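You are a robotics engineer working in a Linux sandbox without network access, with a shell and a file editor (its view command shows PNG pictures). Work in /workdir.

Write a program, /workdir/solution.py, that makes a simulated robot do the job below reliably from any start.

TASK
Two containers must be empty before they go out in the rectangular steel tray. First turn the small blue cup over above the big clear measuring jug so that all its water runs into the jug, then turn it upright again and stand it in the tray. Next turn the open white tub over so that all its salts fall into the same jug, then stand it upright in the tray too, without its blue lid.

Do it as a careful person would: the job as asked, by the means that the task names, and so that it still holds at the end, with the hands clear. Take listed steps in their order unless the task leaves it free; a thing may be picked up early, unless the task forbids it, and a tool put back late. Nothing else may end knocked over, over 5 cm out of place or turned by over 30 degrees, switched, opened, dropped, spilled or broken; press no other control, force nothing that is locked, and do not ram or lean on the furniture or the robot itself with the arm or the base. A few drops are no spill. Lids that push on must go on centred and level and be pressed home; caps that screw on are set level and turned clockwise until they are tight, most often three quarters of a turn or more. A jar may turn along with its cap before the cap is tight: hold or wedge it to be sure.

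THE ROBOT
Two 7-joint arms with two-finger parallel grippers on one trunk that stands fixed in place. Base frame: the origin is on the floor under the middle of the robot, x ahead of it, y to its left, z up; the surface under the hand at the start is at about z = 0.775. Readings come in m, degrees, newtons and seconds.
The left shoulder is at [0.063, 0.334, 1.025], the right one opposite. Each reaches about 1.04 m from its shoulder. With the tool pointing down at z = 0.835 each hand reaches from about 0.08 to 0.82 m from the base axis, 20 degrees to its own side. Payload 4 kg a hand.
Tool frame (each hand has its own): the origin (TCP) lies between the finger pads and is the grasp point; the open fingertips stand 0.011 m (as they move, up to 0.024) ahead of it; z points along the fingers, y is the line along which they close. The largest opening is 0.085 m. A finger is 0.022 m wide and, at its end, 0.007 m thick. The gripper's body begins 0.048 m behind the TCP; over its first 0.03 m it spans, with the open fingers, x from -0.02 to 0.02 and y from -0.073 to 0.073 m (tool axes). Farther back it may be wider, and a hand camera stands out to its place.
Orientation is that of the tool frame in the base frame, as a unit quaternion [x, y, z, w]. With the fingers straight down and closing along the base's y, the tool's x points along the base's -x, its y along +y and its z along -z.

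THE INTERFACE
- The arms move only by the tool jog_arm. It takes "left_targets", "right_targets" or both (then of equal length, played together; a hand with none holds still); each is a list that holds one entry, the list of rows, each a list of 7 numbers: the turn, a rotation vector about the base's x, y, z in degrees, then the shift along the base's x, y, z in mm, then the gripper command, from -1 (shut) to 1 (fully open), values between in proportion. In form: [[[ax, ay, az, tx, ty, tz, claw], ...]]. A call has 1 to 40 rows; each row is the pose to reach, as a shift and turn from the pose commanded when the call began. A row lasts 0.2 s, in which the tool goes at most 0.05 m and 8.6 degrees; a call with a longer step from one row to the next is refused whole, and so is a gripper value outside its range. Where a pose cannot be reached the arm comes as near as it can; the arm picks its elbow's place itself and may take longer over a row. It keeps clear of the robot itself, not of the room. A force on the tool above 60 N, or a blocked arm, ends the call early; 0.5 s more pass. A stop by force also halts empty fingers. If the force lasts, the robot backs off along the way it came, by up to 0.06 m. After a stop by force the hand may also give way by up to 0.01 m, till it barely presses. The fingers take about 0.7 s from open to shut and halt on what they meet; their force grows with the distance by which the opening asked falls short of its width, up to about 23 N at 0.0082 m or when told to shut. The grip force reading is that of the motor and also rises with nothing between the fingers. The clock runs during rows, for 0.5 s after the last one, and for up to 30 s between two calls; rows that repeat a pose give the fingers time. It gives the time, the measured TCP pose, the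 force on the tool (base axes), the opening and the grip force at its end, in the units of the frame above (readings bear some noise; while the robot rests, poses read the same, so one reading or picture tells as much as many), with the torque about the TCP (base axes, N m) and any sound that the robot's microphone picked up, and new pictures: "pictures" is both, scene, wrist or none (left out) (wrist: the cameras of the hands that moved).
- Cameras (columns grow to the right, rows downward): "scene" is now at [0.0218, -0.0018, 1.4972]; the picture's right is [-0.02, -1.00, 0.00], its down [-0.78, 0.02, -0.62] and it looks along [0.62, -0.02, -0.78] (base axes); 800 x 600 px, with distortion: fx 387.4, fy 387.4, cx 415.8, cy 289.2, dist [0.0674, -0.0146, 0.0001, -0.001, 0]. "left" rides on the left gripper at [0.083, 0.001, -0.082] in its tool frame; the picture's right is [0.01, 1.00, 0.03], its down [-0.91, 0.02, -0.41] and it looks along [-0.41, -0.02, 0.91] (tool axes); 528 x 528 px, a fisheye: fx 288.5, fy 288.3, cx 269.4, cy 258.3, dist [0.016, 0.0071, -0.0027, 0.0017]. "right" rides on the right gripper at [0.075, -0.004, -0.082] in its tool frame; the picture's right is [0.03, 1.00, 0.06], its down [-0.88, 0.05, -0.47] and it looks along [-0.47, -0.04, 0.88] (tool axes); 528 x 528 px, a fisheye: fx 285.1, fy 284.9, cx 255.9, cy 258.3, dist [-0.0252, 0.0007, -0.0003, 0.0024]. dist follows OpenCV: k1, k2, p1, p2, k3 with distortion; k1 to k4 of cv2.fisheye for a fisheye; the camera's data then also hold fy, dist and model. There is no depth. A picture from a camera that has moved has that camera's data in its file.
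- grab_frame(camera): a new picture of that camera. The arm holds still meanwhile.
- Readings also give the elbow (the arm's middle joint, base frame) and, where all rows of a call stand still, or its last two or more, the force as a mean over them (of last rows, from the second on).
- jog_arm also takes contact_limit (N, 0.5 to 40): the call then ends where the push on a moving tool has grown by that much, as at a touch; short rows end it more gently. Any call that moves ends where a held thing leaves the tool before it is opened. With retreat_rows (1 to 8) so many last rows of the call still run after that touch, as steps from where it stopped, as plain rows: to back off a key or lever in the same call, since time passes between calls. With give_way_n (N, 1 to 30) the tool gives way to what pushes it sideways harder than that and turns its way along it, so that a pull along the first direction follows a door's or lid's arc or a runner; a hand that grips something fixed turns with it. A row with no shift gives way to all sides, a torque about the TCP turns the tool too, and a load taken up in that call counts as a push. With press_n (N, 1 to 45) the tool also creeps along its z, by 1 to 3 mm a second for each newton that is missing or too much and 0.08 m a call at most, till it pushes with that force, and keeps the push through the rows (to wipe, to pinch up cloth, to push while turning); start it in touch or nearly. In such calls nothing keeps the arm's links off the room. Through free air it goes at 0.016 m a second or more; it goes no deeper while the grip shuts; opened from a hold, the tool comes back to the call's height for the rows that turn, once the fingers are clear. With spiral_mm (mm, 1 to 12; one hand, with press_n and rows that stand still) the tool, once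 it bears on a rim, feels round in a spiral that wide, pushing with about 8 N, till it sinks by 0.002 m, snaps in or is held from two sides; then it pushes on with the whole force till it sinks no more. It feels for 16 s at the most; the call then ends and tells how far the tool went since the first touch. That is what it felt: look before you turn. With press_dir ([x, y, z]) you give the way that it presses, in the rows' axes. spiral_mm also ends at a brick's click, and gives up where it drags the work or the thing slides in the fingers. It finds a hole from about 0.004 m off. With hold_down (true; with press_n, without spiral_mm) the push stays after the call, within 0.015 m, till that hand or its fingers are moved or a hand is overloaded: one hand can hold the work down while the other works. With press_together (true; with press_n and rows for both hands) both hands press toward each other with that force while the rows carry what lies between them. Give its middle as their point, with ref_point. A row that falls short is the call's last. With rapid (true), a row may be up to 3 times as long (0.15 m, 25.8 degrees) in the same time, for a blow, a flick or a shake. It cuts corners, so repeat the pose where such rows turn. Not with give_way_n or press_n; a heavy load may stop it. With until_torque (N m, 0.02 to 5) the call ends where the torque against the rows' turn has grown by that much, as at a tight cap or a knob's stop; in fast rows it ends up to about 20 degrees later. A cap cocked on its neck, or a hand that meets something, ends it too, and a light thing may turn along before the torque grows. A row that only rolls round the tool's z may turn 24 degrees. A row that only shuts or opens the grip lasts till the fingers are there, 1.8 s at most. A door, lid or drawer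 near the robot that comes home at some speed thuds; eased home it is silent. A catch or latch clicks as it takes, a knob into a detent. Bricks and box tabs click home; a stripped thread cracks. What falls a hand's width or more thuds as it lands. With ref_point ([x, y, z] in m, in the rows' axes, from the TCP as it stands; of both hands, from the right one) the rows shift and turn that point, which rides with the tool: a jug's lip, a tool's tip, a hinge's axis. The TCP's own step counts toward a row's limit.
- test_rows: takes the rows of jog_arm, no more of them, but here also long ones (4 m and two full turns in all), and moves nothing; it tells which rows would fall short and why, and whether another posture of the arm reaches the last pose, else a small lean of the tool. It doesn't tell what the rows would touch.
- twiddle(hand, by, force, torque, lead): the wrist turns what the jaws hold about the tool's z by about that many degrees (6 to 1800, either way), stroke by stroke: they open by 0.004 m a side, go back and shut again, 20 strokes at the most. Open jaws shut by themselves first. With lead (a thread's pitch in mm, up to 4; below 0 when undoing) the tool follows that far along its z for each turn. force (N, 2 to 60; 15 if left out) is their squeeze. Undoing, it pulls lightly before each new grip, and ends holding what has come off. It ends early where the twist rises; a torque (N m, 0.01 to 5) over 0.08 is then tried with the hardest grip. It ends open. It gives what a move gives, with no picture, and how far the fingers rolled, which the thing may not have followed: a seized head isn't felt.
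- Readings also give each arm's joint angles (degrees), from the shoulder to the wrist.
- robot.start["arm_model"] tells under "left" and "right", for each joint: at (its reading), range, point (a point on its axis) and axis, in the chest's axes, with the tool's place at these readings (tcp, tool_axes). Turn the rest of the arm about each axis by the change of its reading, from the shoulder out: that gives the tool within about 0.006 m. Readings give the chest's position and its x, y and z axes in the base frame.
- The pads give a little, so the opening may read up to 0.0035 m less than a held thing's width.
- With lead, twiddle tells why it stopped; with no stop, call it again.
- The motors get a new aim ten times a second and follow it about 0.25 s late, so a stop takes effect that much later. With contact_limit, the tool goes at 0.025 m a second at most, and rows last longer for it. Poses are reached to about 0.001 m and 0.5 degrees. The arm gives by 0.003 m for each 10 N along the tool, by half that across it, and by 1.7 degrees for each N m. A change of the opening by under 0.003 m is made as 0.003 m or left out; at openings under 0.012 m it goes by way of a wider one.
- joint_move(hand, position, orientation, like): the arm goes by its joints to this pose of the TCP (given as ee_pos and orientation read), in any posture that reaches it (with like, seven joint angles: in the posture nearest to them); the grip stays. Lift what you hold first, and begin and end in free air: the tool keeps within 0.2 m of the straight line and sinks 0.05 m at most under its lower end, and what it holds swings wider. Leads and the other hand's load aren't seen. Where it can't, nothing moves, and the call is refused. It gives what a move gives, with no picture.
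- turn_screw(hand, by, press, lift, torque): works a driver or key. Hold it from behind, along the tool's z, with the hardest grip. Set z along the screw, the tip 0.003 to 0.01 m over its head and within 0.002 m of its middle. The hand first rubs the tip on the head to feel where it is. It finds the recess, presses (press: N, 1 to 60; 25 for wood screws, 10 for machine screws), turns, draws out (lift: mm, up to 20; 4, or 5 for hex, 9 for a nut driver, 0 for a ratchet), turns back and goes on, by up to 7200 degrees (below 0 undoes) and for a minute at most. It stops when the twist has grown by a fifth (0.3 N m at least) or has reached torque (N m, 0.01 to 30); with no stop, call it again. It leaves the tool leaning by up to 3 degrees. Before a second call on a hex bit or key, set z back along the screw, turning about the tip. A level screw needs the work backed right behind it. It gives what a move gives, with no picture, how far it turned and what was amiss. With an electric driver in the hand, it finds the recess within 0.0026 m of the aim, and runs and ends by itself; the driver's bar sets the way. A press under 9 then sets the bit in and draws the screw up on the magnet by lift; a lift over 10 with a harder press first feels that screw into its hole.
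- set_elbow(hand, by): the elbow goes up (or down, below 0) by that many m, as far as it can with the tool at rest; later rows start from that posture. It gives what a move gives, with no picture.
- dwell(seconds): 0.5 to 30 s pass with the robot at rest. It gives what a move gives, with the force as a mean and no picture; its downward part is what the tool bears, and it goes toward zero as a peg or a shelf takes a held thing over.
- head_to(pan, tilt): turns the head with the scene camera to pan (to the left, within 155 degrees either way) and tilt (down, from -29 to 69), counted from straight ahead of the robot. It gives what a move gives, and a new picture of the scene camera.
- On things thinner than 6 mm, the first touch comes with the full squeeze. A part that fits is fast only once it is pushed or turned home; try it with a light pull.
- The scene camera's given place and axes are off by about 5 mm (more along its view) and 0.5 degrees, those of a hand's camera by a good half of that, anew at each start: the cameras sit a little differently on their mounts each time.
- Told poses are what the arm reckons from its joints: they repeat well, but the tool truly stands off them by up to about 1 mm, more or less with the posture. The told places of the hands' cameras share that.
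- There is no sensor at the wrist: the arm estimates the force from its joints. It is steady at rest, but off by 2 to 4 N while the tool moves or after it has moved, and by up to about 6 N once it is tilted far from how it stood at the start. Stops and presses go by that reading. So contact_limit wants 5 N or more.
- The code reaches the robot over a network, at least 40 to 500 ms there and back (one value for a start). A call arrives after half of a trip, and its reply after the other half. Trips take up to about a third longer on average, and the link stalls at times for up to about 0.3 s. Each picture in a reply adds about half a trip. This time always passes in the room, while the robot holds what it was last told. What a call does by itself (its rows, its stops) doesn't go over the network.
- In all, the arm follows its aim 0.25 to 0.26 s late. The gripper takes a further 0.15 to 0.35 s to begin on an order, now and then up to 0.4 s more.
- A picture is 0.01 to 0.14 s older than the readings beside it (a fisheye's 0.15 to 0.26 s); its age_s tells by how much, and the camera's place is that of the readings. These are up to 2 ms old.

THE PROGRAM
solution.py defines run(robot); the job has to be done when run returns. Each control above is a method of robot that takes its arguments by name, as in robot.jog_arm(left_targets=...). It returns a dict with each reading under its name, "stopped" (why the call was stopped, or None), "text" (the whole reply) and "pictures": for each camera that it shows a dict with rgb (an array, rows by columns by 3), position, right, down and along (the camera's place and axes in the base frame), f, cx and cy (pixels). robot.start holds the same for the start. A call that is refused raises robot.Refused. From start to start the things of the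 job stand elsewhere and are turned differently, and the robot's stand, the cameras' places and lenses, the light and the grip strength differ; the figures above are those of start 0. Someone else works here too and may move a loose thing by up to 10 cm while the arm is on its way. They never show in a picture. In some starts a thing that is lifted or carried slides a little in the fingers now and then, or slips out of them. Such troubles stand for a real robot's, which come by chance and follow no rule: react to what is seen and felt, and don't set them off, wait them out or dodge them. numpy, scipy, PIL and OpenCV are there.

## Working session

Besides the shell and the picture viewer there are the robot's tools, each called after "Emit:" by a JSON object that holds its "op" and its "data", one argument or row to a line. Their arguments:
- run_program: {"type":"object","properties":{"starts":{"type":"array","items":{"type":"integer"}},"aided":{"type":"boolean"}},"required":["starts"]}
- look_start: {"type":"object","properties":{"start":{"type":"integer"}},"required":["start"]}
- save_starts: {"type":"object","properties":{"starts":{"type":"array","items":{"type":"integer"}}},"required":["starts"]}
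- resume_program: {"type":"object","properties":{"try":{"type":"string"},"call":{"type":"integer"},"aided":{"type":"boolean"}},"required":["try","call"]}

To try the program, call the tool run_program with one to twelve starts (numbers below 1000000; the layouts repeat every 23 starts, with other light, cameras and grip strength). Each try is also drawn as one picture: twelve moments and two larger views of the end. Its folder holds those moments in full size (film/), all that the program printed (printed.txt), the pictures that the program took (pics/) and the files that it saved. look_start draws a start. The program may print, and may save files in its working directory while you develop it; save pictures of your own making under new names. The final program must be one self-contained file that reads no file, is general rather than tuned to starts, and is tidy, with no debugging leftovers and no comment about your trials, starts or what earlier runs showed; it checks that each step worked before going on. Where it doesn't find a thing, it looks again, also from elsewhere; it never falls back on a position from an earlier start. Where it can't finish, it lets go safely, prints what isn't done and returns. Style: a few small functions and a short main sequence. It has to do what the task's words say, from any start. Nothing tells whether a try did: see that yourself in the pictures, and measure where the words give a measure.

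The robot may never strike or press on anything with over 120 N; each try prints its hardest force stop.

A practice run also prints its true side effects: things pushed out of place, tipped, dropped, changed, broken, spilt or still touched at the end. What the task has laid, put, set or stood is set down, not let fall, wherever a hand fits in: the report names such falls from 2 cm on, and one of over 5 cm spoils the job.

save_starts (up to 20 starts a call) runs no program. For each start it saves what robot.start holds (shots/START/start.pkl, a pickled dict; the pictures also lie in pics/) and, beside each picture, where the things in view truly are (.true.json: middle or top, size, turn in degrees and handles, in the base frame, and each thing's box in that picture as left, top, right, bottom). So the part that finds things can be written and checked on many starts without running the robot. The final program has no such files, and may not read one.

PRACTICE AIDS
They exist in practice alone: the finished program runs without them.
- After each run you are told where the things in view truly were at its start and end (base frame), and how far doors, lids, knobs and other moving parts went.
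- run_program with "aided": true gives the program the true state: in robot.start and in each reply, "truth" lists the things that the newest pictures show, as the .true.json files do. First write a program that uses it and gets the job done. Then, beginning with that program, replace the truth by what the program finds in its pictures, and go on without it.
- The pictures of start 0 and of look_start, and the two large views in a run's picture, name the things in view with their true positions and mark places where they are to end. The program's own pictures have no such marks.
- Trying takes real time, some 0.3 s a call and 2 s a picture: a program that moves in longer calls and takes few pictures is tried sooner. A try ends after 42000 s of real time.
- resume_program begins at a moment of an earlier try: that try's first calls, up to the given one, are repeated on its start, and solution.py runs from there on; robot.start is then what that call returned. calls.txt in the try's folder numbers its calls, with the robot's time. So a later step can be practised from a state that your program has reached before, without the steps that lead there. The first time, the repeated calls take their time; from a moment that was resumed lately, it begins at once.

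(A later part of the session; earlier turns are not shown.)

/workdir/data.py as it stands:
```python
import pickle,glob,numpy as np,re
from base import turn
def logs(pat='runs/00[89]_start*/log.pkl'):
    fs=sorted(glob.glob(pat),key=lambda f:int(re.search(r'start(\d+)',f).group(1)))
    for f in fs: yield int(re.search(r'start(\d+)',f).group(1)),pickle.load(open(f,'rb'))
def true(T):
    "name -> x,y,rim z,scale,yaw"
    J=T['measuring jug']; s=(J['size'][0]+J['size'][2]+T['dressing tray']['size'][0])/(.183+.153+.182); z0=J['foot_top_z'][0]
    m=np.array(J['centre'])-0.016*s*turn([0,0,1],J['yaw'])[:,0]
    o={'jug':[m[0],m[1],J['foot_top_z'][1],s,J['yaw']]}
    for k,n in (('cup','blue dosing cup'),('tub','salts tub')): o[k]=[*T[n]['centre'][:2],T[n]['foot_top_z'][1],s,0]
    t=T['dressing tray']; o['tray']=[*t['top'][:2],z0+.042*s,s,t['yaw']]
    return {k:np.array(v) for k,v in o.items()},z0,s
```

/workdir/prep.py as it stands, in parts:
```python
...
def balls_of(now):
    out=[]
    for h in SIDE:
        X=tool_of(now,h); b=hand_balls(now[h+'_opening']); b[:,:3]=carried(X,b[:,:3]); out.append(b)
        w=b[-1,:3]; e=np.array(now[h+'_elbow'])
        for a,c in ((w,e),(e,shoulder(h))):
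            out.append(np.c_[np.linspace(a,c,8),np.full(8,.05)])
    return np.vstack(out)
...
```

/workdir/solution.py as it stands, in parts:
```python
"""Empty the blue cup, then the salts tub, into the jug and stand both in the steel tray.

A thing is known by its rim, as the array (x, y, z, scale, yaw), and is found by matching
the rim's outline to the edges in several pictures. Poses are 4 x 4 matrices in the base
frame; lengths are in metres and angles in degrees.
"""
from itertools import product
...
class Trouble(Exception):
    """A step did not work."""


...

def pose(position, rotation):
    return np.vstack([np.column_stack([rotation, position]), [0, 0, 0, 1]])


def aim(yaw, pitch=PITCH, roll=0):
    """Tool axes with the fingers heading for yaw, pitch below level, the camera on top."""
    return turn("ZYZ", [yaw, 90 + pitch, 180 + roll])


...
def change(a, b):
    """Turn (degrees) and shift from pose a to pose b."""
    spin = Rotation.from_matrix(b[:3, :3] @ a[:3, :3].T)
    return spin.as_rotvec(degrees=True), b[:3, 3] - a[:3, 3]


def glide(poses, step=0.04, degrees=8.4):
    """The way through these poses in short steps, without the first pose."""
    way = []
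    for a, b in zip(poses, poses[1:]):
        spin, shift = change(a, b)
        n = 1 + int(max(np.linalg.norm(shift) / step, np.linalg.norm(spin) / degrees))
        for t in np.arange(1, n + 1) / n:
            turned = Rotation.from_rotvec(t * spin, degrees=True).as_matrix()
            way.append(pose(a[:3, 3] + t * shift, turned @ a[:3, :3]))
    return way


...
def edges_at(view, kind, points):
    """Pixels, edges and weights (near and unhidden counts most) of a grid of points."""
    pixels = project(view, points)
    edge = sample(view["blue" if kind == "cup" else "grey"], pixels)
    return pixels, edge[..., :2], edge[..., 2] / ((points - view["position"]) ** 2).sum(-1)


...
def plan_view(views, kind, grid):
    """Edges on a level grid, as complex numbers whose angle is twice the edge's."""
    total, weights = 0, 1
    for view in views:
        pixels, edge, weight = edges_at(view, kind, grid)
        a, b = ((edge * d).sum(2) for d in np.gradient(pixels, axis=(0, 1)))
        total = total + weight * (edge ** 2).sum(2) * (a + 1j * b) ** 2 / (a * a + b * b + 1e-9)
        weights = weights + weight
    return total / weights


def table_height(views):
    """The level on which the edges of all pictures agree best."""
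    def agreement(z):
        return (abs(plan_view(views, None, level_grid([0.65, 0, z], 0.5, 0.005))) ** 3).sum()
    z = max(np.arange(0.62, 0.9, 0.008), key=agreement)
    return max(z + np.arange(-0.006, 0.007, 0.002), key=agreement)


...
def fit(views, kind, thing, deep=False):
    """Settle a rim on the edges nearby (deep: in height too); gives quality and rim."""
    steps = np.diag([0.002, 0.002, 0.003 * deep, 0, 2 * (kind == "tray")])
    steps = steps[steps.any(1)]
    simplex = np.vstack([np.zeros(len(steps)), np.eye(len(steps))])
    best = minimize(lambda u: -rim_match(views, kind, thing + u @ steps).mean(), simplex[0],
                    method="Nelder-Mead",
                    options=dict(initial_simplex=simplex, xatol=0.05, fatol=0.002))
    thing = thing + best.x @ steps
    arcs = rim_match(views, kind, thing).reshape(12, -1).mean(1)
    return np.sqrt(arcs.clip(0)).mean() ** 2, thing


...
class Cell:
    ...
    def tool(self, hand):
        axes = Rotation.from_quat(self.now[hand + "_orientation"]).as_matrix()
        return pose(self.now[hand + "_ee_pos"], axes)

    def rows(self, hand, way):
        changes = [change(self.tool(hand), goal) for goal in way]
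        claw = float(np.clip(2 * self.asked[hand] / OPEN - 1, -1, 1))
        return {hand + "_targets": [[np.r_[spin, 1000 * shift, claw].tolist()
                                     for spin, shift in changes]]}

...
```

```bash
cd /workdir && cat > main.py <<'EOF'
"""Empty the blue cup, then the salts tub, into the jug and stand both in the steel tray.

A thing is known by its rim, as the array (x, y, z, scale, yaw), and is found by matching
the rim's outline to the edges in pictures of the hand cameras. Poses are 4 x 4 matrices;
lengths are in metres and angles in degrees.
"""
from collections import namedtuple
from contextlib import suppress
from functools import cache
from itertools import product
from operator import itemgetter

import cv2
import numpy as np
from scipy.fft import fft2, ifft2
from scipy.optimize import minimize
from scipy.spatial.transform import Rotation
from scipy.special import cosdg, sindg

# A rim at scale 1: half length, half width, corner radius, height, how far inside it its
# visible edges run, and the least match that counts as seeing it.
Shape = namedtuple("Shape", "length width radius height insets seen")
SHAPE = {
    "cup": Shape(0.0228, 0.0228, 0.0228, 0.045, [0], 0.28),
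    "tub": Shape(0.037, 0.037, 0.037, 0.0595, [0.0025], 0.18),
    "jug": Shape(0.063, 0.063, 0.063, 0.153, [0], 0.08),
    "tray": Shape(0.1051, 0.0576, 0.0236, 0.042, [0, 0.005], 0.1),
}
# A container: how far ahead of the TCP and above it the rim's middle is held, by how much
# it is squeezed, its place along the tray, and the part of its radius where contents show.
Hold = namedtuple("Hold", "ahead above squeeze slot contents")
HOLD = {
    "cup": Hold(0.01, 0.008, 0.0075, 0.052, (0.6, 0.8)),
    "tub": Hold(0.002, 0.014, 0.014, 0.035, (0.1, 0.5)),
}
# Work at a thing: the place along it, and the ways to choose from. A way is a list of poses,
# counted from that place and heading along x; the first two are for looking.
Step = namedtuple("Step", "kind along ways")

TABLE_HEIGHT, TRAY_FLOOR = 0.775, 0.004  # at scale 1
SIDE = {"right": -1, "left": 1}
OPEN = 0.085
PITCH = 45  # of the fingers below level while a container is upright
OVER = 150  # how far a container is turned over
UP = np.array([0.0, 0.0, 1.0])


class Trouble(Exception):
    """A step did not work."""


# ---------------------------------------------------------------- geometry

def apart(a, b):
    """Distance as seen from above."""
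    return np.hypot(a[..., 0] - b[..., 0], a[..., 1] - b[..., 1])


def turn(axes, degrees):
    return Rotation.from_euler(axes, degrees, degrees=True).as_matrix()


def pose(position, rotation=np.eye(3)):
    return np.vstack([np.column_stack([rotation, position]), [0, 0, 0, 1]])


def aim(yaw, pitch=PITCH, roll=0):
    """Tool axes with the fingers heading for yaw, pitch below level, the camera on top."""
    return turn("ZYZ", [yaw, 90 + pitch, 180 + roll])


def heading(vector):
    return np.degrees(np.arctan2(vector[1], vector[0]))


def carried(frame, points):
    return points @ frame[:3, :3].T + frame[:3, 3]


def raised(frame, z):
    return pose(max(z - frame[2, 3], 0) * UP) @ frame


def change(a, b):
    """Turn (degrees) and shift from pose a to pose b."""
    spin = Rotation.from_matrix(b[:3, :3] @ a[:3, :3].T)
    return spin.as_rotvec(degrees=True), b[:3, 3] - a[:3, 3]


def glide(poses, step):
    """The way through these poses in short steps, without the first pose."""
    for a, b in zip(poses, poses[1:]):
        spin, shift = change(a, b)
        n = 1 + int(max(np.linalg.norm(shift) / step, np.linalg.norm(spin) / 8))
        for t in np.arange(1, n + 1) / n:
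            turned = Rotation.from_rotvec(t * spin, degrees=True).as_matrix()
            yield pose(a[:3, 3] + t * shift, turned @ a[:3, :3])


def shoulder(hand):
    return np.array([0.063, 0.334 * SIDE[hand], 1.025])


def hand_balls(opening):
    """Balls (x, y, z, radius) that cover fingers, camera and, last, the wrist."""
    f = opening / 2
    half = np.array([
        (0, f + 0.002, 0.008, 0.012), (0, f + 0.005, -0.012, 0.012),
        (0, f + 0.017, -0.03, 0.016), (0, 0.055, -0.055, 0.019), (0, 0.055, -0.075, 0.019),
        (0, 0.02, -0.06, 0.021), (-0.036, 0.012, -0.1, 0.021), (0.083, 0, -0.1, 0.024),
        (0.055, 0.03, -0.157, 0.022), (0, 0, -0.115, 0.04), (0, 0, -0.16, 0.042),
        (0, 0, -0.21, 0.042), (0, 0, -0.26, 0.045), (0, 0, -0.31, 0.05)])
    return np.vstack([half, half * [1, -1, 1, 1]])


@cache
def outline(kind, inset, n):
    """Evenly spaced points of a rim at scale 1, as complex numbers."""
    a, b, r = np.subtract(SHAPE[kind][:3], inset)
    t = (np.arange(401) + 0.5) * np.pi / 200
    p = r * np.exp(1j * t) + (a - r) * np.sign(np.cos(t)) + 1j * (b - r) * np.sign(np.sin(t))
    run = np.append(0, np.cumsum(abs(np.diff(p))))
    return np.interp(np.arange(n) * run[-1] / n, run, p)


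def rim(kind, thing, inset=0, n=120):
    p = outline(kind, inset, n) * thing[3] * np.exp(1j * np.radians(thing[4]))
    return thing[:3] + np.column_stack([p.real, p.imag, np.zeros(n)])


# ------------------------------------------------------------------ vision

def project(view, points):
    """Pixels of points in the picture of a hand's fisheye camera."""
    offset = points - view["position"]
    x, y, z = (offset @ view[axis] for axis in ("right", "down", "along"))
    r = np.hypot(x, y) + 1e-12
    angle = np.arctan2(r, z)
    gain = angle * np.polyval([*view["dist"][::-1], 1], angle ** 2) / r
    return np.stack([view["f"] * gain * x + view["cx"], view["fy"] * gain * y + view["cy"]], -1)


def sample(image, pixels):
    return cv2.remap(image, pixels.astype(np.float32), None, cv2.INTER_LINEAR)


def blurred(image, blur):
    return cv2.GaussianBlur(image.astype(np.float32), (0, 0), blur)


def slopes(image):
    return np.dstack([cv2.Sobel(image, -1, 1, 0), cv2.Sobel(image, -1, 0, 1)])


def mount_error(views):
    """How far a camera sits from its told place (tool axes), by where it shows the edges
    of the open fingers and of the palm."""
    greys = [blurred(view["rgb"].mean(2), 1.1) for view in views]
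    slope = slopes(blurred(np.max([grey / np.percentile(grey, 90) for grey in greys], 0), 0.5))
    pad = [(-10.1, 41.9, -19.5), (-12.7, 43.3, 12.5), (7, 43, 12.5), (7, 50, 12.5)]
    lines = [*zip(pad, pad[1:]), ((-1.9, 11, -42.4), (-1.9, 19, -42.4))]
    error = np.zeros(3)
    for step in (0.001, 0.0002):
        errors, score = error + step * np.mgrid[-11:12, -11:12, -11:12].reshape(3, -1).T, 0
        for side, (a, b) in product((1, -1), lines):
            line = np.linspace(a, b, 10)[1:-1] * [1, side, 1] / 1000
            pixels = project(views[0], carried(views[0]["tool"], line - errors[:, None]))
            u, v = pixels[0, -1] - pixels[0, 0]
            score = score + side * (sample(slope, pixels) @ [v, -u]).mean(1) / np.hypot(u, v)
        error = errors[score.argmax()]
    return error


def unhidden(view, balls):
    """1 for the pixels that none of the tool's balls covers, else 0."""
    clear = np.ones(view["rgb"].shape[:2], np.float32)
    for centre, radius in zip(carried(view["tool"], balls[:, :3]), balls[:, 3]):
        distance = np.linalg.norm(centre - view["position"])
        if (centre - view["position"]) @ view["along"] > 0.4 * distance > 0.016:
            size = int(view["f"] * radius / distance + 3)
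            cv2.circle(clear, project(view, centre).astype(int).tolist(), size, 0, -1)
    return clear


def edge_map(image):
    """Slopes, scaled so that the strongest edge of each neighbourhood is nearly 1."""
    slope = slopes(image)
    power = (slope ** 2).sum(2)
    local = cv2.dilate(power, np.ones((5, 5))) + 3 * np.median(power) + 1e-9
    return slope / np.sqrt(local)[..., None]


def with_edges(view, balls):
    """Add the edges of blueness, and those of brightness away from anything blue."""
    log = np.log(view["rgb"] + 0.25 * np.median(view["rgb"]) + 1)
    blue = blurred(log[..., 2] - log[..., 0], 1.2)
    plain = cv2.dilate(blue, np.ones((9, 9)))[..., None] < np.median(blue) + 0.33
    clear = unhidden(view, balls)
    return dict(view, blue=np.dstack([edge_map(-blue), clear]),
                grey=np.dstack([edge_map(blurred(log.mean(2), 0.8)) * plain, clear]))


def edges_at(view, kind, points):
    """Pixels, edges and weights (near and unhidden counts most) of a grid of points."""
    pixels = project(view, points)
    edge = sample(view["blue" if kind == "cup" else "grey"], pixels)
    return pixels, edge[..., :2], edge[..., 2] / ((points - view["position"]) ** 2).sum(-1)


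def level_grid(middle, n, step):
    x, y = (np.mgrid[:n, :n] - n // 2) * step
    return np.dstack([x, y, 0 * x]) + middle


def plan_view(views, kind, grid):
    """Edges on a level grid, as complex numbers whose angle is twice the edge's."""
    total, weights = 0, 1
    for view in views:
        pixels, edge, weight = edges_at(view, kind, grid)
        a, b = ((edge * d).sum(2) for d in np.gradient(pixels, axis=(0, 1)))
        total = total + weight * (edge ** 2).sum(2) * (a + 1j * b) ** 2 / (a * a + b * b + 1e-9)
        weights = weights + weight
    return (total / weights).astype(np.complex64)


def table_height(views):
    """The level on which the edges of all pictures agree best."""
    def agreement(z):
        return (abs(plan_view(views, None, level_grid([0.65, 0, z], 200, 0.005))) ** 3).sum()
    z = max(np.arange(0.62, 0.9, 0.008), key=agreement)
    return max(z + np.arange(-0.006, 0.007, 0.002), key=agreement)


def rim_match(views, kind, thing):
    """For each point of a rim, how well edges run along it, best if darker inside."""
    total, weights = 0, 1
    points = np.array([rim(kind, thing, inset) for inset in SHAPE[kind].insets])
    for view in views:
        pixels, edge, weight = edges_at(view, kind, points)
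        tangent = (np.roll(pixels, 1, 1) - np.roll(pixels, -1, 1)) @ [1, 1j]
        edge = (edge @ [1, 1j]) * abs(tangent) / (tangent + 1e-9)
        match = np.where(edge.imag < 0, 1, 0.4) * edge.imag ** 2 - edge.real ** 2
        total, weights = total + weight * match, weights + weight
    return (total / weights).mean(0)


def fit(views, kind, thing, deep=False):
    """Settle a rim on the edges nearby (deep: in height too); gives its match and the thing."""
    steps = np.diag([0.002, 0.002, 0.003 * deep, 0, 2 * (kind == "tray")])
    steps = steps[steps.any(1)]
    simplex = np.vstack([np.zeros(len(steps)), np.eye(len(steps))])
    best = minimize(lambda u: -rim_match(views, kind, thing + u @ steps).mean(), simplex[0],
                    method="Nelder-Mead",
                    options=dict(initial_simplex=simplex, xatol=0.05, fatol=0.002))
    thing = thing + best.x @ steps
    arcs = rim_match(views, kind, thing).reshape(12, -1).mean(1)
    return np.sqrt(arcs.clip(0)).mean() ** 2, thing


def candidates(views, kind, guess, within):
    """The likeliest places within that distance of a guess, by correlation in plan view."""
    step = (within + SHAPE[kind].length) / 250
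    grid = level_grid(guess[:3], 512, step)
    spectrum, scores = fft2(plan_view(views, kind, grid)), []
    yaws = guess[4] + (np.arange(-90, 90, 3) if kind == "tray" else np.zeros(1))
    for yaw in yaws:
        kernel = np.zeros_like(spectrum)
        for inset in SHAPE[kind].insets:
            p = rim(kind, [0, 0, 0, guess[3] / step, yaw], inset, 400)[:, :2]
            across = -((np.roll(p, 1, 0) - np.roll(p, -1, 0)) @ [1, 1j]) ** 2
            np.add.at(kernel, tuple(np.rint(p.T).astype(int)), across / abs(across))
        scores.append(blurred(ifft2(spectrum * fft2(kernel).conj()).real, 1.2))
    best, which = np.max(scores, 0), np.argmax(scores, 0)
    best[apart(grid, guess) > within] = -np.inf
    for _ in range(6):
        peak = np.unravel_index(best.argmax(), best.shape)
        best[apart(grid, grid[peak]) < 8 * step] = -np.inf
        yield np.array([*grid[peak], guess[3], yaws[which[peak]]])


def search(views, kind, guess, within, deep=False):
    """The thing as it is seen within that distance of a guess, or None."""
    levels = (-0.008, -0.003, 0.002, 0.007) if deep else (0,)
    places = [place for z in levels
              for place in candidates(views, kind, guess + [0, 0, z, 0, 0], within)]
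    fits = [fit(views, kind, place, deep) for place in [guess, *places]]
    match, thing = max(fits, key=itemgetter(0))
    return thing if match > SHAPE[kind].seen else None


def contents(view, kind, thing):
    """How strongly grains or a waterline show in a container seen from straight above."""
    grey = blurred(view["rgb"].mean(2) + 1, 1)
    rings = [rim(kind, thing * [1, 1, 1, part, 1]) for part in np.linspace(*HOLD[kind].contents)]
    detail = sample(abs(grey / blurred(grey, 3) - 1), project(view, np.array(rings)))
    return np.median(detail, 1).max()


# --------------------------------------------------------------- the robot

class Cell:
    """The robot's working hand, its last readings and what it knows of the table."""

    def __init__(self, robot):
        self.robot, self.now = robot, robot.start
        self.hand, self.asked = "left", OPEN
        self.held = self.grasp = None  # the container, and its rim's middle in the tool frame
        self.table = self.scale = None
        self.mounts, self.things, self.emptied = {}, {}, []

    @property
    def tool(self):
        axes = Rotation.from_quat(self.now[self.hand + "_orientation"]).as_matrix()
        return pose(self.now[self.hand + "_ee_pos"], axes)

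    @property
    def gripping(self):
        return self.held and self.now[self.hand + "_opening"] > self.asked + 0.001

    def rows(self, way):
        claw = np.clip(2 * self.asked / OPEN - 1, -1, 1)
        changes = (change(self.tool, goal) for goal in way)
        rows = [np.r_[spin, 1000 * shift, claw].tolist() for spin, shift in changes]
        return {self.hand + "_targets": [rows]}

    def reaches(self, way):
        return f"{self.hand} hand would fall short" not in self.robot.test_rows(**self.rows(way))

    def move(self, *goals, step=0.03):
        way = list(glide([self.tool, *goals, goals[-1]], step))
        for first in range(0, len(way), 40):
            self.now = self.robot.jog_arm(**self.rows(way[first:first + 40]))
            if self.now["stopped"]:
                raise Trouble(self.now["stopped"])

    def lower(self, goal, slack):
        """Go down till a touch, which must not come more than slack above the goal."""
        for _ in range(2):
            way = list(glide([self.tool, goal], 0.003))[:40]
            self.now = self.robot.jog_arm(contact_limit=6, **self.rows(way))
            if self.tool[2, 3] < goal[2, 3] + slack:
                return
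        raise Trouble("something is in the way of the hand")

    def grip(self, opening):
        self.asked = min(opening, OPEN)
        self.move(self.tool)

    def park(self):
        side = SIDE[self.hand]
        facing = Rotation.from_matrix(aim(-40 * side, 55)).as_quat().tolist()
        self.now = self.robot.joint_move(hand=self.hand, position=[0.42, 0.33 * side, 1.28],
                                         orientation=facing, like=[0, 0, 0, 90, 0, 45, 0])

    def look(self, *poses, past_load=True):
        """Views of the hand's camera from these poses; the first ones also calibrate it."""
        views = []
        for goal in poses:
            self.move(goal)
            picture = self.robot.grab_frame(camera=self.hand)["pictures"][self.hand]
            views.append(dict(picture, tool=self.tool))
        if self.hand not in self.mounts:
            self.mounts[self.hand] = mount_error(views)
        balls = hand_balls(self.now[self.hand + "_opening"])
        if self.held and past_load:
            balls = np.vstack([balls, [*self.grasp, SHAPE[self.held].radius * self.scale]])
        for view in views:
            view["position"] = view["position"] + view["tool"][:3, :3] @ self.mounts[self.hand]
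        return [with_edges(view, balls) for view in views]


# ---------------------------------------------------------------- planning

def upright(grasp, *offsets):
    """Poses that put the rim's middle so far (back, up) from a place."""
    return [pose([-back, 0, up] - aim(0) @ grasp, aim(0)) for back, up in offsets]


def turning_over(grasp, radius, height, side, steepest):
    """Poses that tip a container forward and to a side, its lip low over the jug's middle.
    The less steeply the fingers may point down on the way, the farther the arm reaches."""
    ahead, left, up = aim(0)
    for tilt in np.linspace(6, OVER, 25):
        forward = (sindg(steepest) - cosdg(tilt) * sindg(PITCH)) / (sindg(tilt) * cosdg(PITCH))
        forward = min(forward, 0.9)
        outward = forward * ahead + side * np.sqrt(1 - forward ** 2) * left
        x, y, z = sindg(tilt) * outward - cosdg(tilt) * up
        axes = aim(0, np.degrees(np.arcsin(z)), heading([-x, y]))
        lip = grasp + radius * outward
        stream = lip + 0.01 * (cosdg(tilt) * outward + sindg(tilt) * up)
        balls = np.vstack([hand_balls(2 * radius), [*lip, 0], [*lip - height * up, 0]])
        x, y, z = axes @ (balls[:, :3] - stream).T
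        past_jug = (np.hypot(x, y) - balls[:, 3] - 0.11).clip(0)
        yield pose((0.012 + balls[:, 3] - z - 2 * past_jug).max() * UP - axes @ stream, axes)


def taking(kind, grasp):
    return Step(kind, 0, [upright(grasp, (0.02, 0.16), (0, 0.055), (0, 0))])


def pouring(cell, kind, grasp):
    radius, height = SHAPE[kind].radius * cell.scale, SHAPE[kind].height * cell.scale
    looks = upright(grasp, (0.14, height + 0.05), (0.1, height + 0.02))
    return Step("jug", 0, [[*looks, *turning_over(grasp, radius, height, side, steepest)]
                           for steepest in (90, 60, 52, PITCH) for side in (1, -1)])


def setting_down(grasp, z):
    return [upright(grasp, (0.09, z + 0.14), (0.05, z + 0.07), (0, z + 0.06), (0, z - 0.004))]


def standing(cell, kind, grasp):
    """The cup goes to the tray's end nearer the jug, and the second container opposite."""
    others = [other for other in cell.emptied if other != kind and in_tray(cell, other)]
    end = -on_tray(cell, others[0])[0] if others else on_tray(cell, "jug")[0]
    z = cell.things[kind][2] - cell.things["tray"][2] + TRAY_FLOOR
    return Step("tray", np.copysign(HOLD[kind].slot, end), setting_down(grasp, z))


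def on_tray(cell, kind):
    """Where a thing is along and across the tray, at scale 1."""
    tray = cell.things["tray"]
    return ((cell.things[kind] - tray)[:3] @ turn("Z", tray[4]))[:2] / cell.scale


def in_tray(cell, kind):
    return all(abs(on_tray(cell, kind)) + SHAPE[kind].radius < SHAPE["tray"][:2])


def place_of(cell, step):
    thing = cell.things[step.kind]
    return thing[:3] + step.along * cell.scale * turn("Z", thing[4])[:, 0]


def strain(cell, hand, way, opening, spared):
    """Grows as a way nears the end of the arm's reach, the wall on the right or a thing."""
    balls = hand_balls(opening)
    centres = np.array([carried(frame, balls[:, :3]) for frame in way])
    reach = np.linalg.norm(centres[:, -1] - shoulder(hand), axis=1)
    room = [(0.725 - reach.max()) / 0.06, (reach.min() - 0.27) / 0.12,
            (centres[..., 1].min() + 0.58) / 0.1]
    for kind in SHAPE.keys() - spared:
        thing = cell.things[kind]
        beside = apart(centres[:, :, None], rim(kind, thing, n=40)).min(2)
        gap = np.hypot(beside, (centres[..., 2] - thing[2]).clip(0)) - balls[:, 3]
        room.append(gap.min() / (0.07 if kind == "jug" else 0.02))
    return sum(max(1 - part, 0) ** 2 + 10 * (part < 0) for part in room)


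def options(cell, hand, kind, step):
    """The step's ways at all headings, each with its cost, the easiest first."""
    place, found = place_of(cell, step), []
    opening = OPEN if step.kind == kind else 2 * SHAPE[kind].radius * cell.scale
    for (rank, way), yaw in product(enumerate(step.ways), np.arange(-100, 31, 6) * SIDE[hand]):
        way = pose([0, 0, 0], turn("Z", yaw)) @ way
        cost = 0.1 * (rank // 2) + ((yaw - heading(place - shoulder(hand))) / 100) ** 2
        cost += strain(cell, hand, pose(place) @ way, opening, {kind, step.kind})
        found.append((cost + 0.002 * yaw * SIDE[hand], way))
    return sorted(found, key=itemgetter(0))


def overhead(cell, goal):
    """The way to a goal, higher than the jug."""
    return [raised(frame, cell.things["jug"][2] + 0.085) for frame in (cell.tool, goal)] + [goal]


def set_out(cell, kind, step):
    """Go to the beginning of the easiest way that the arm can follow, and give that way."""
    place = pose(place_of(cell, step))
    for cost, way in options(cell, cell.hand, kind, step)[:40]:
        lead = overhead(cell, place @ way[0])
        if cost < 10 and cell.reaches([*lead, *place @ way[1:]]):
            cell.move(*lead)
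            return way
    raise Trouble(f"the {cell.hand} hand can't get at the {step.kind}")


# ----------------------------------------------------------------- the job

def survey(cell, attempt):
    """Look over the table with both hands, from other places at each attempt."""
    views, shift = [], 0.04 * np.sin(attempt * np.array([1.3, 2.6, 0]))
    stops = (0.58, 0.13, 25, 70), (0.62, 0.32, 10, 70), (0.34, 0.14, 45, 80), (0.33, 0.34, 25, 80)
    for cell.hand in SIDE:
        cell.park()
    for cell.hand, side in SIDE.items():
        views += cell.look(cell.tool, *(pose([x, side * y, 1.1] + shift, aim(-side * yaw, pitch))
                                        for x, y, yaw, pitch in stops))
        cell.park()
    cell.table = cell.table or table_height(views)
    cell.scale = cell.table / TABLE_HEIGHT
    for kind, shape in SHAPE.items():
        anywhere = np.array([0.55, 0, cell.table + shape.height * cell.scale, cell.scale, 0])
        thing = search(views, kind, anywhere, 0.58)
        if thing is None:
            raise Trouble(f"the {kind} is not seen standing on the table")
        cell.things[kind] = thing


def stays_put(cell, kind, viewpoint):
    """Find a thing again, in doubt also from elsewhere; true if it is where it was."""
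    old = cell.things[kind]
    new = search(cell.look(viewpoint), kind, old, 0.13)
    if new is None or apart(new, old) > 0.012:
        high = raised(viewpoint, cell.things["jug"][2] + 0.12)
        around = [high @ pose([0.02, y, -0.06]) for y in (0.07, -0.07)]
        new = search(cell.look(high, *around, high)[1:], kind, old, 0.15)
    if new is None:
        raise Trouble(f"the {kind} is no longer seen")
    if kind == "tray":
        for rider in filter(lambda other: in_tray(cell, other), cell.emptied):
            cell.things[rider][:2] += (new - old)[:2]
    cell.things[kind] = new
    return apart(new, old) <= 0.012


def approach(cell, kind, step):
    """Close in on a step's thing till it is seen to stay put; gives the rest of the way."""
    for _ in range(4):
        way = set_out(cell, kind, step)
        if all(stays_put(cell, step.kind, pose(place_of(cell, step)) @ way[i]) for i in (0, 1, 1)):
            return pose(place_of(cell, step)) @ way
    raise Trouble(f"the {step.kind} does not stay put")


def check_hold(cell):
    """See how the container sits in the fingers; gives how strongly contents show in it."""
    views = cell.look(cell.tool, past_load=False)
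    guess = np.array([*carried(cell.tool, cell.grasp), cell.scale, 0])
    thing = search(views, cell.held, guess, 0.02, deep=True)
    if thing is None or not cell.gripping:
        raise Trouble(f"the {cell.held} does not sit in the fingers")
    cell.grasp = carried(np.linalg.inv(cell.tool), thing[:3])
    return contents(views[0], cell.held, thing)


def take(cell, kind):
    """Pick a container up with the hand that has the easier work with it."""
    grasp = [HOLD[kind].ahead, 0, HOLD[kind].above] @ aim(0)
    steps = {4: taking(kind, grasp), 1: standing(cell, kind, grasp)}
    if kind not in cell.emptied:
        steps[2] = pouring(cell, kind, grasp)
    hand = min(SIDE, key=lambda hand: sum(weight * options(cell, hand, kind, step)[0][0]
                                          for weight, step in steps.items()))
    if hand != cell.hand:
        cell.park()
        cell.hand = hand
    *_, above, around = approach(cell, kind, steps[4])
    cell.move(above)
    cell.lower(around, 0.004)
    cell.grip(2 * SHAPE[kind].radius * cell.scale - HOLD[kind].squeeze)
    cell.held, cell.grasp = kind, grasp
    check_hold(cell)
    cell.things[kind][:3] = carried(cell.tool, cell.grasp)


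def pour(cell, kind):
    """Turn the held container over above the jug, till it looks empty."""
    full = None
    for _ in range(3):
        _, start, *tipping = approach(cell, kind, pouring(cell, kind, cell.grasp))
        full = full or check_hold(cell)
        cell.move(start, tipping[0])
        cell.move(*tipping[1:])
        cell.robot.dwell(seconds=2)
        cell.move(*tipping[::-1], start)
        if check_hold(cell) < 0.7 * full:
            cell.emptied.append(kind)
            return
    raise Trouble(f"the {kind} does not look empty")


def release(cell, above, down):
    """Lower the held container till it stands, and leave it there."""
    cell.move(above)
    planned = cell.grasp
    check_hold(cell)
    slid = pose(planned - cell.grasp)
    cell.move(above @ slid)
    cell.lower(down @ slid, 0.01)
    cell.things[cell.held][:3] = carried(cell.tool, cell.grasp)
    cell.grip(2 * SHAPE[cell.held].radius * cell.scale + 0.012)
    cell.held = None
    cell.move(above @ slid, step=0.015)
    cell.grip(OPEN)


def stand_in_tray(cell, kind):
    viewpoint, _, above, down = approach(cell, kind, standing(cell, kind, cell.grasp))
    release(cell, above, down)
    for placed in cell.emptied:
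        stays_put(cell, placed, viewpoint)
        if not in_tray(cell, placed):
            raise Trouble(f"the {placed} does not stand in the tray")


def free_spot(cell):
    raise Trouble("no free spot")


def let_go(cell):
    """Get clear of everything; what is still held is stood on a free part of the table."""
    cell.held = None
    cell.grip(OPEN)
    cell.move(raised(cell.tool, 1.1))


def run(robot):
    cell = Cell(robot)
    for attempt in range(1):
        try:
            survey(cell, attempt)
            for kind in ("cup", "tub"):
                if kind not in cell.emptied or not in_tray(cell, kind):
                    take(cell, kind)
                    if kind not in cell.emptied:
                        pour(cell, kind)
                    stand_in_tray(cell, kind)
            cell.move(raised(cell.tool, 1.1))
            cell.park()
            return
        except (Trouble, robot.Refused) as trouble:
            print(f"Attempt {attempt + 1} ended: {trouble}")
    print("Not done")
EOF
cat > devlog.py <<'EOF'


# ---- development logging (not part of the final program)
import pickle as _pk, time as _tm, traceback as _tb
_LOG=[]; _T={}; _C={}
_NAMES={'cup':'blue dosing cup','tub':'salts tub','jug':'measuring jug','tray':'dressing tray'}
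def _note(*a):
    _C.setdefault('f',open('notes.txt','w')).write('%6.1f '%_C.get('clock',0)+' '.join(str(x) for x in a)+'\n') if 'f' not in _C else _C['f'].write('%6.1f '%_C.get('clock',0)+' '.join(str(x) for x in a)+'\n')
    _C['f'].flush()
class _Proxy:
    def __init__(s,r): s._r=r; s.start=r.start; s.Refused=r.Refused; s._n=0; s._truth(r.start)
    def _truth(s,r):
        for t in (r.get('truth') or [])[::-1]:
            if t['name']!='dressing tray' or 'top' in t: _T[t['name']]=t
    def __getattr__(s,name):
        f=getattr(s._r,name)
        def call(**kw):
            s._n+=1; _C['n']=s._n
            r=f(**kw); s._truth(r); _C['clock']=r.get('clock',_C.get('clock',0))
            if name=='test_rows': _note('test',r['text'][:230].replace('\n',' | '))
            elif name!='grab_frame':
                h=_C['cell'].hand; snd=[l for l in r['text'].split('\n') if 'sound' in l or 'heard' in l]
                n=len(kw.get(h+'_targets',[[]])[0])
                _note('#%d'%s._n,name,h,n,r[h+'_ee_pos'],[int(q) for q in r[h+'_joint angles']],r[h+'_opening'],r[h+'_grip_force'],r[h+'_contact_force'],(r['stopped'] or '')[:100],*snd)
            return r
        return call
def _true(kind):
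    t=_T.get(_NAMES[kind])
    if not t: return None
    p=np.array(t.get('centre',t.get('top')),float)
    if kind=='jug': p-=0.016*_C['cell'].scale*turn('Z',t['yaw'])[:,0]
    if kind!='tray': p[2]=t['foot_top_z'][1]
    return p,t.get('tilt',0)
_fit,_search,_look,_init,_contents,_options,_run=fit,search,Cell.look,Cell.__init__,contents,options,run
def fit(*a,**k):
    r=_fit(*a,**k); _C.setdefault('fits',[]).append(r); return r
def search(views,kind,guess,within,deep=False):
    _C['fits']=[]; r=_search(views,kind,guess,within,deep); F=_C['fits']
    q,b=max(F,key=itemgetter(0)); q2=max([f[0] for f in F if apart(f[1],b)>.012],default=0); t=_true(kind)
    _note('SEARCH',kind,'deep'*deep,[v['id'] for v in views],'%.2f/%.2f'%(q,q2),'NONE'*(r is None),b.round(3),'moved',(1000*(b-guess)[:3]).round(1),*(['err',(1000*(b[:3]-t[0])).round(1),'tilt',t[1]] if t else []))
    _LOG.append(('search',[v['id'] for v in views],kind,guess.copy(),within,deep,b.copy(),q,t))
    return r
def _lk(s,*p,**k):
    V=_look(s,*p,**k)
    for v in V:
        v['id']=_C['id']=_C.get('id',-1)+1
        w={a:b for a,b in v.items() if a not in('grey','blue','rgb')}
        w['png']=cv2.imencode('.png',v['rgb'])[1]; w['clear']=np.packbits(v['grey'][...,2]>0)
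        _LOG.append(('view',w,s.hand,s.held,dict(_T)))
    return V
def _in(s,r): _init(s,r); _C['cell']=s
Cell.look,Cell.__init__=_lk,_in
def contents(v,k,t):
    r=_contents(v,k,t); _note('CONTENTS',k,'%.4f'%r,'grasp',(1000*aim(0)@_C['cell'].grasp).round(1)); return r
def options(cell,hand,kind,step):
    r=_options(cell,hand,kind,step); _note('OPTIONS',hand,kind,step.kind,[('%.2f'%c,int(round(heading(w[0][:3,2])))) for c,w in r[:3]]); return r
def run(robot):
    try: _run(_Proxy(robot))
    except Exception: print(_tb.format_exc()[-900:])
    finally: _pk.dump(_LOG,open('log.pkl','wb'))
EOF
cat main.py devlog.py > solution.py && python3 - <<'EOF'
import time
from main import *
from data import logs,true
class R: start={}
for st,log in logs():
    T,z0,s=true(log[5][4]); c=Cell(R()); c.things=T; c.scale=s; c.table=z0
    line='%2d'%st; t0=time.time()
    for kind in ('cup','tub'):
        g=[HOLD[kind].ahead,0,HOLD[kind].above]@aim(0)
        for h in ('left','right'):
            line+=' |%s%s'%(kind[0],h[0])
            for step in (taking(kind,g),pouring(c,kind,g),standing(c,kind,g)):
                cost,w=options(c,h,kind,step)[0]; line+=' %4.1f@%-4d'%(min(cost,99),round(heading(w[0][:3,2])))
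                if step.kind=='jug': line+='p%d'%np.degrees(np.arcsin(-w[:,2,2].min()))
    print(line,'%.1f'%(time.time()-t0))
EOF
```

```text
 0 |cl -0.1@-70   0.0@-46 p60  0.5@-70  |cr  0.3@94   -0.0@46  p72 -0.1@76   |tl -0.1@-76   0.0@-46 p60  0.6@-76  |tr  2.1@52   -0.0@46  p72 -0.1@76   1.4
 1 |cl -0.1@-64   0.0@-70 p72  1.5@26   |cr  0.4@64   -0.0@64  p72 -0.0@100  |tl -0.2@-82   0.0@-70 p72 11.3@-100 |tr  2.0@100  -0.0@64  p72 -0.1@100  1.4
 2 |cl -0.0@-22   0.0@-28 p60  0.1@-40  |cr -0.1@34    0.1@40  p51 -0.1@64   |tl -0.1@-58   0.0@-28 p60  0.1@-34  |tr  0.2@22    0.1@40  p51 -0.0@58   1.1
 3 |cl -0.1@-70   0.2@-100p72  0.5@-76  |cr  0.1@58    0.3@100 p72 -0.1@70   |tl -0.2@-82   0.2@-100p72  0.5@-76  |tr 12.4@70    0.3@100 p72 -0.1@76   1.1
 4 |cl -0.1@-82   0.2@-94 p72  0.4@-88  |cr  1.3@100  -0.0@94  p72  0.5@4    |tl  0.1@-34   0.2@-94 p72  0.5@-82  |tr  0.2@88   -0.0@94  p72  0.3@22   1.3
 5 |cl  0.4@2     0.0@-70 p72  0.7@-76  |cr  0.5@-14  -0.0@70  p72 -0.1@82   |tl -0.1@-94   0.0@-70 p72  0.8@-76  |tr 11.3@100  -0.0@70  p72 -0.2@82   1.3
 6 |cl -0.1@-46   0.2@-28 p45  0.0@-34  |cr -0.0@28    0.3@28  p45 -0.1@52   |tl -0.1@-64   0.2@-28 p45  0.0@-28  |tr  0.1@34    0.4@28  p45  0.0@46   1.2
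 7 |cl -0.2@-82   0.1@-88 p72  0.6@-58  |cr  1.7@100   0.0@88  p72 -0.2@82   |tl  0.3@-10   0.1@-88 p72  0.7@-64  |tr  0.7@-20   0.0@88  p72 -0.2@82   1.6
 8 |cl -0.1@-64   0.0@-52 p60  0.4@-94  |cr  0.9@-26   0.0@46  p72 -0.1@82   |tl -0.1@-64   0.0@-52 p60  0.4@-88  |tr  0.3@76    0.0@46  p72 -0.1@76   1.3
 9 |cl -0.0@-100 -0.0@-64 p72  0.7@-94  |cr  0.5@100  -0.0@64  p72 -0.1@76   |tl  0.2@-28  -0.0@-58 p72  0.8@-100 |tr  1.2@-26  -0.0@58  p72 -0.1@76   1.6
10 |cl 11.5@-46  -0.0@-46 p72  0.1@-46  |cr -0.0@10   -0.1@46  p72 -0.1@46   |tl -0.1@-40  -0.0@-46 p72  0.1@-46  |tr -0.0@28   -0.1@52  p72 -0.1@58   1.2
11 |cl 11.1@-46   1.1@-28 p45  0.1@-46  |cr -0.0@10    0.3@22  p45 -0.1@58   |tl -0.1@-46  11.4@-28 p45  0.1@-46  |tr -0.1@34    0.3@22  p45 -0.1@58   2.0
12 |cl -0.1@-58   0.0@-64 p72  0.4@-94  |cr  0.1@70   -0.1@64  p72 -0.1@76   |tl -0.1@-100  0.0@-64 p72  0.5@-100 |tr 11.7@-26  -0.1@64  p72 -0.1@76   2.0
13 |cl  1.0@-34  -0.1@-64 p72  0.5@-94  |cr  1.9@88    1.6@58  p72 -0.1@76   |tl -0.2@-82  -0.1@-70 p72  0.5@-88  |tr 11.4@100   1.5@58  p72 -0.1@70   2.0
14 |cl  0.9@-22  -0.1@-46 p72 -0.0@-16  |cr  0.6@-2   -0.0@52  p72  0.1@40   |tl -0.1@-58  -0.1@-46 p72 -0.0@-16  |tr  0.1@46   -0.0@46  p72  0.5@40   1.9
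15 |cl -0.1@-70  -0.0@-70 p72  0.1@-34  |cr  0.9@46   -0.0@70  p72 -0.1@58   |tl -0.0@-34  -0.0@-70 p72  0.1@-34  |tr -0.0@22   -0.0@70  p72 -0.1@58   1.2
16 |cl -0.1@-64  -0.1@-76 p72  0.3@-88  |cr  1.1@52    0.1@76  p72 -0.1@82   |tl -0.2@-82  -0.1@-76 p72  0.3@-88  |tr 12.9@46    0.1@76  p72 -0.1@82   1.1
17 |cl -0.1@-82   0.0@-94 p72  0.6@-100 |cr  1.6@100   0.1@94  p72 -0.1@82   |tl  0.2@-34   0.0@-94 p72  0.7@-100 |tr  0.3@82    0.1@94  p72 -0.1@76   1.2
18 |cl  0.2@-22  -0.0@-88 p72  0.9@-100 |cr  0.9@-26   0.1@88  p72 -0.1@94   |tl -0.1@-70  -0.0@-88 p72  0.9@-100 |tr  1.3@70    0.1@88  p72 -0.1@88   1.1
19 |cl 10.9@-52   0.1@-34 p60  0.4@-70  |cr  0.7@64    0.1@34  p52 -0.1@70   |tl -0.1@-64   0.1@-34 p60  0.4@-64  |tr  0.4@88    0.1@34  p51 -0.1@70   1.2
20 |cl  0.3@-100  0.0@-70 p72  0.6@-94  |cr  1.5@94   -0.0@70  p72 -0.1@82   |tl  0.2@-100  0.0@-70 p72  0.6@-94  |tr  0.8@-20  -0.0@70  p72 -0.1@76   1.2
21 |cl -0.1@-70  -0.0@-70 p72  0.2@-58  |cr  0.7@70    0.0@70  p72 -0.1@64   |tl  0.6@14   -0.0@-70 p72  0.1@-52  |tr  0.1@64    0.0@70  p72 -0.1@64   1.3
22 |cl -0.1@-64   0.1@-28 p60  0.2@-64  |cr -0.0@70    0.2@40  p45 -0.1@64   |tl -0.1@-70   0.1@-28 p60  0.2@-64  |tr  0.5@58    0.2@40  p45 -0.1@64   1.0
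57 |cl 11.1@-46   1.1@-28 p45  0.1@-46  |cr -0.0@10    0.3@22  p45 -0.1@58   |tl -0.1@-46  11.4@-28 p45  0.1@-46  |tr -0.1@34    0.3@22  p45 -0.1@58   1.1
```

```bash
cd /workdir && sed -i 's/np.arange(-100, 31, 6)/np.arange(-126, 31, 6)/; s/(reach.min() - 0.27) \/ 0.12/(reach.min() - 0.25) \/ 0.14/' main.py && sed -i "s/r\[h+'_opening'\],r\[h+'_grip_force'\]/'E',np.round(r[h+'_elbow'],2).tolist(),r[h+'_opening'],r[h+'_grip_force']/" devlog.py && cat main.py devlog.py > solution.py
```

```text
(no output)
```

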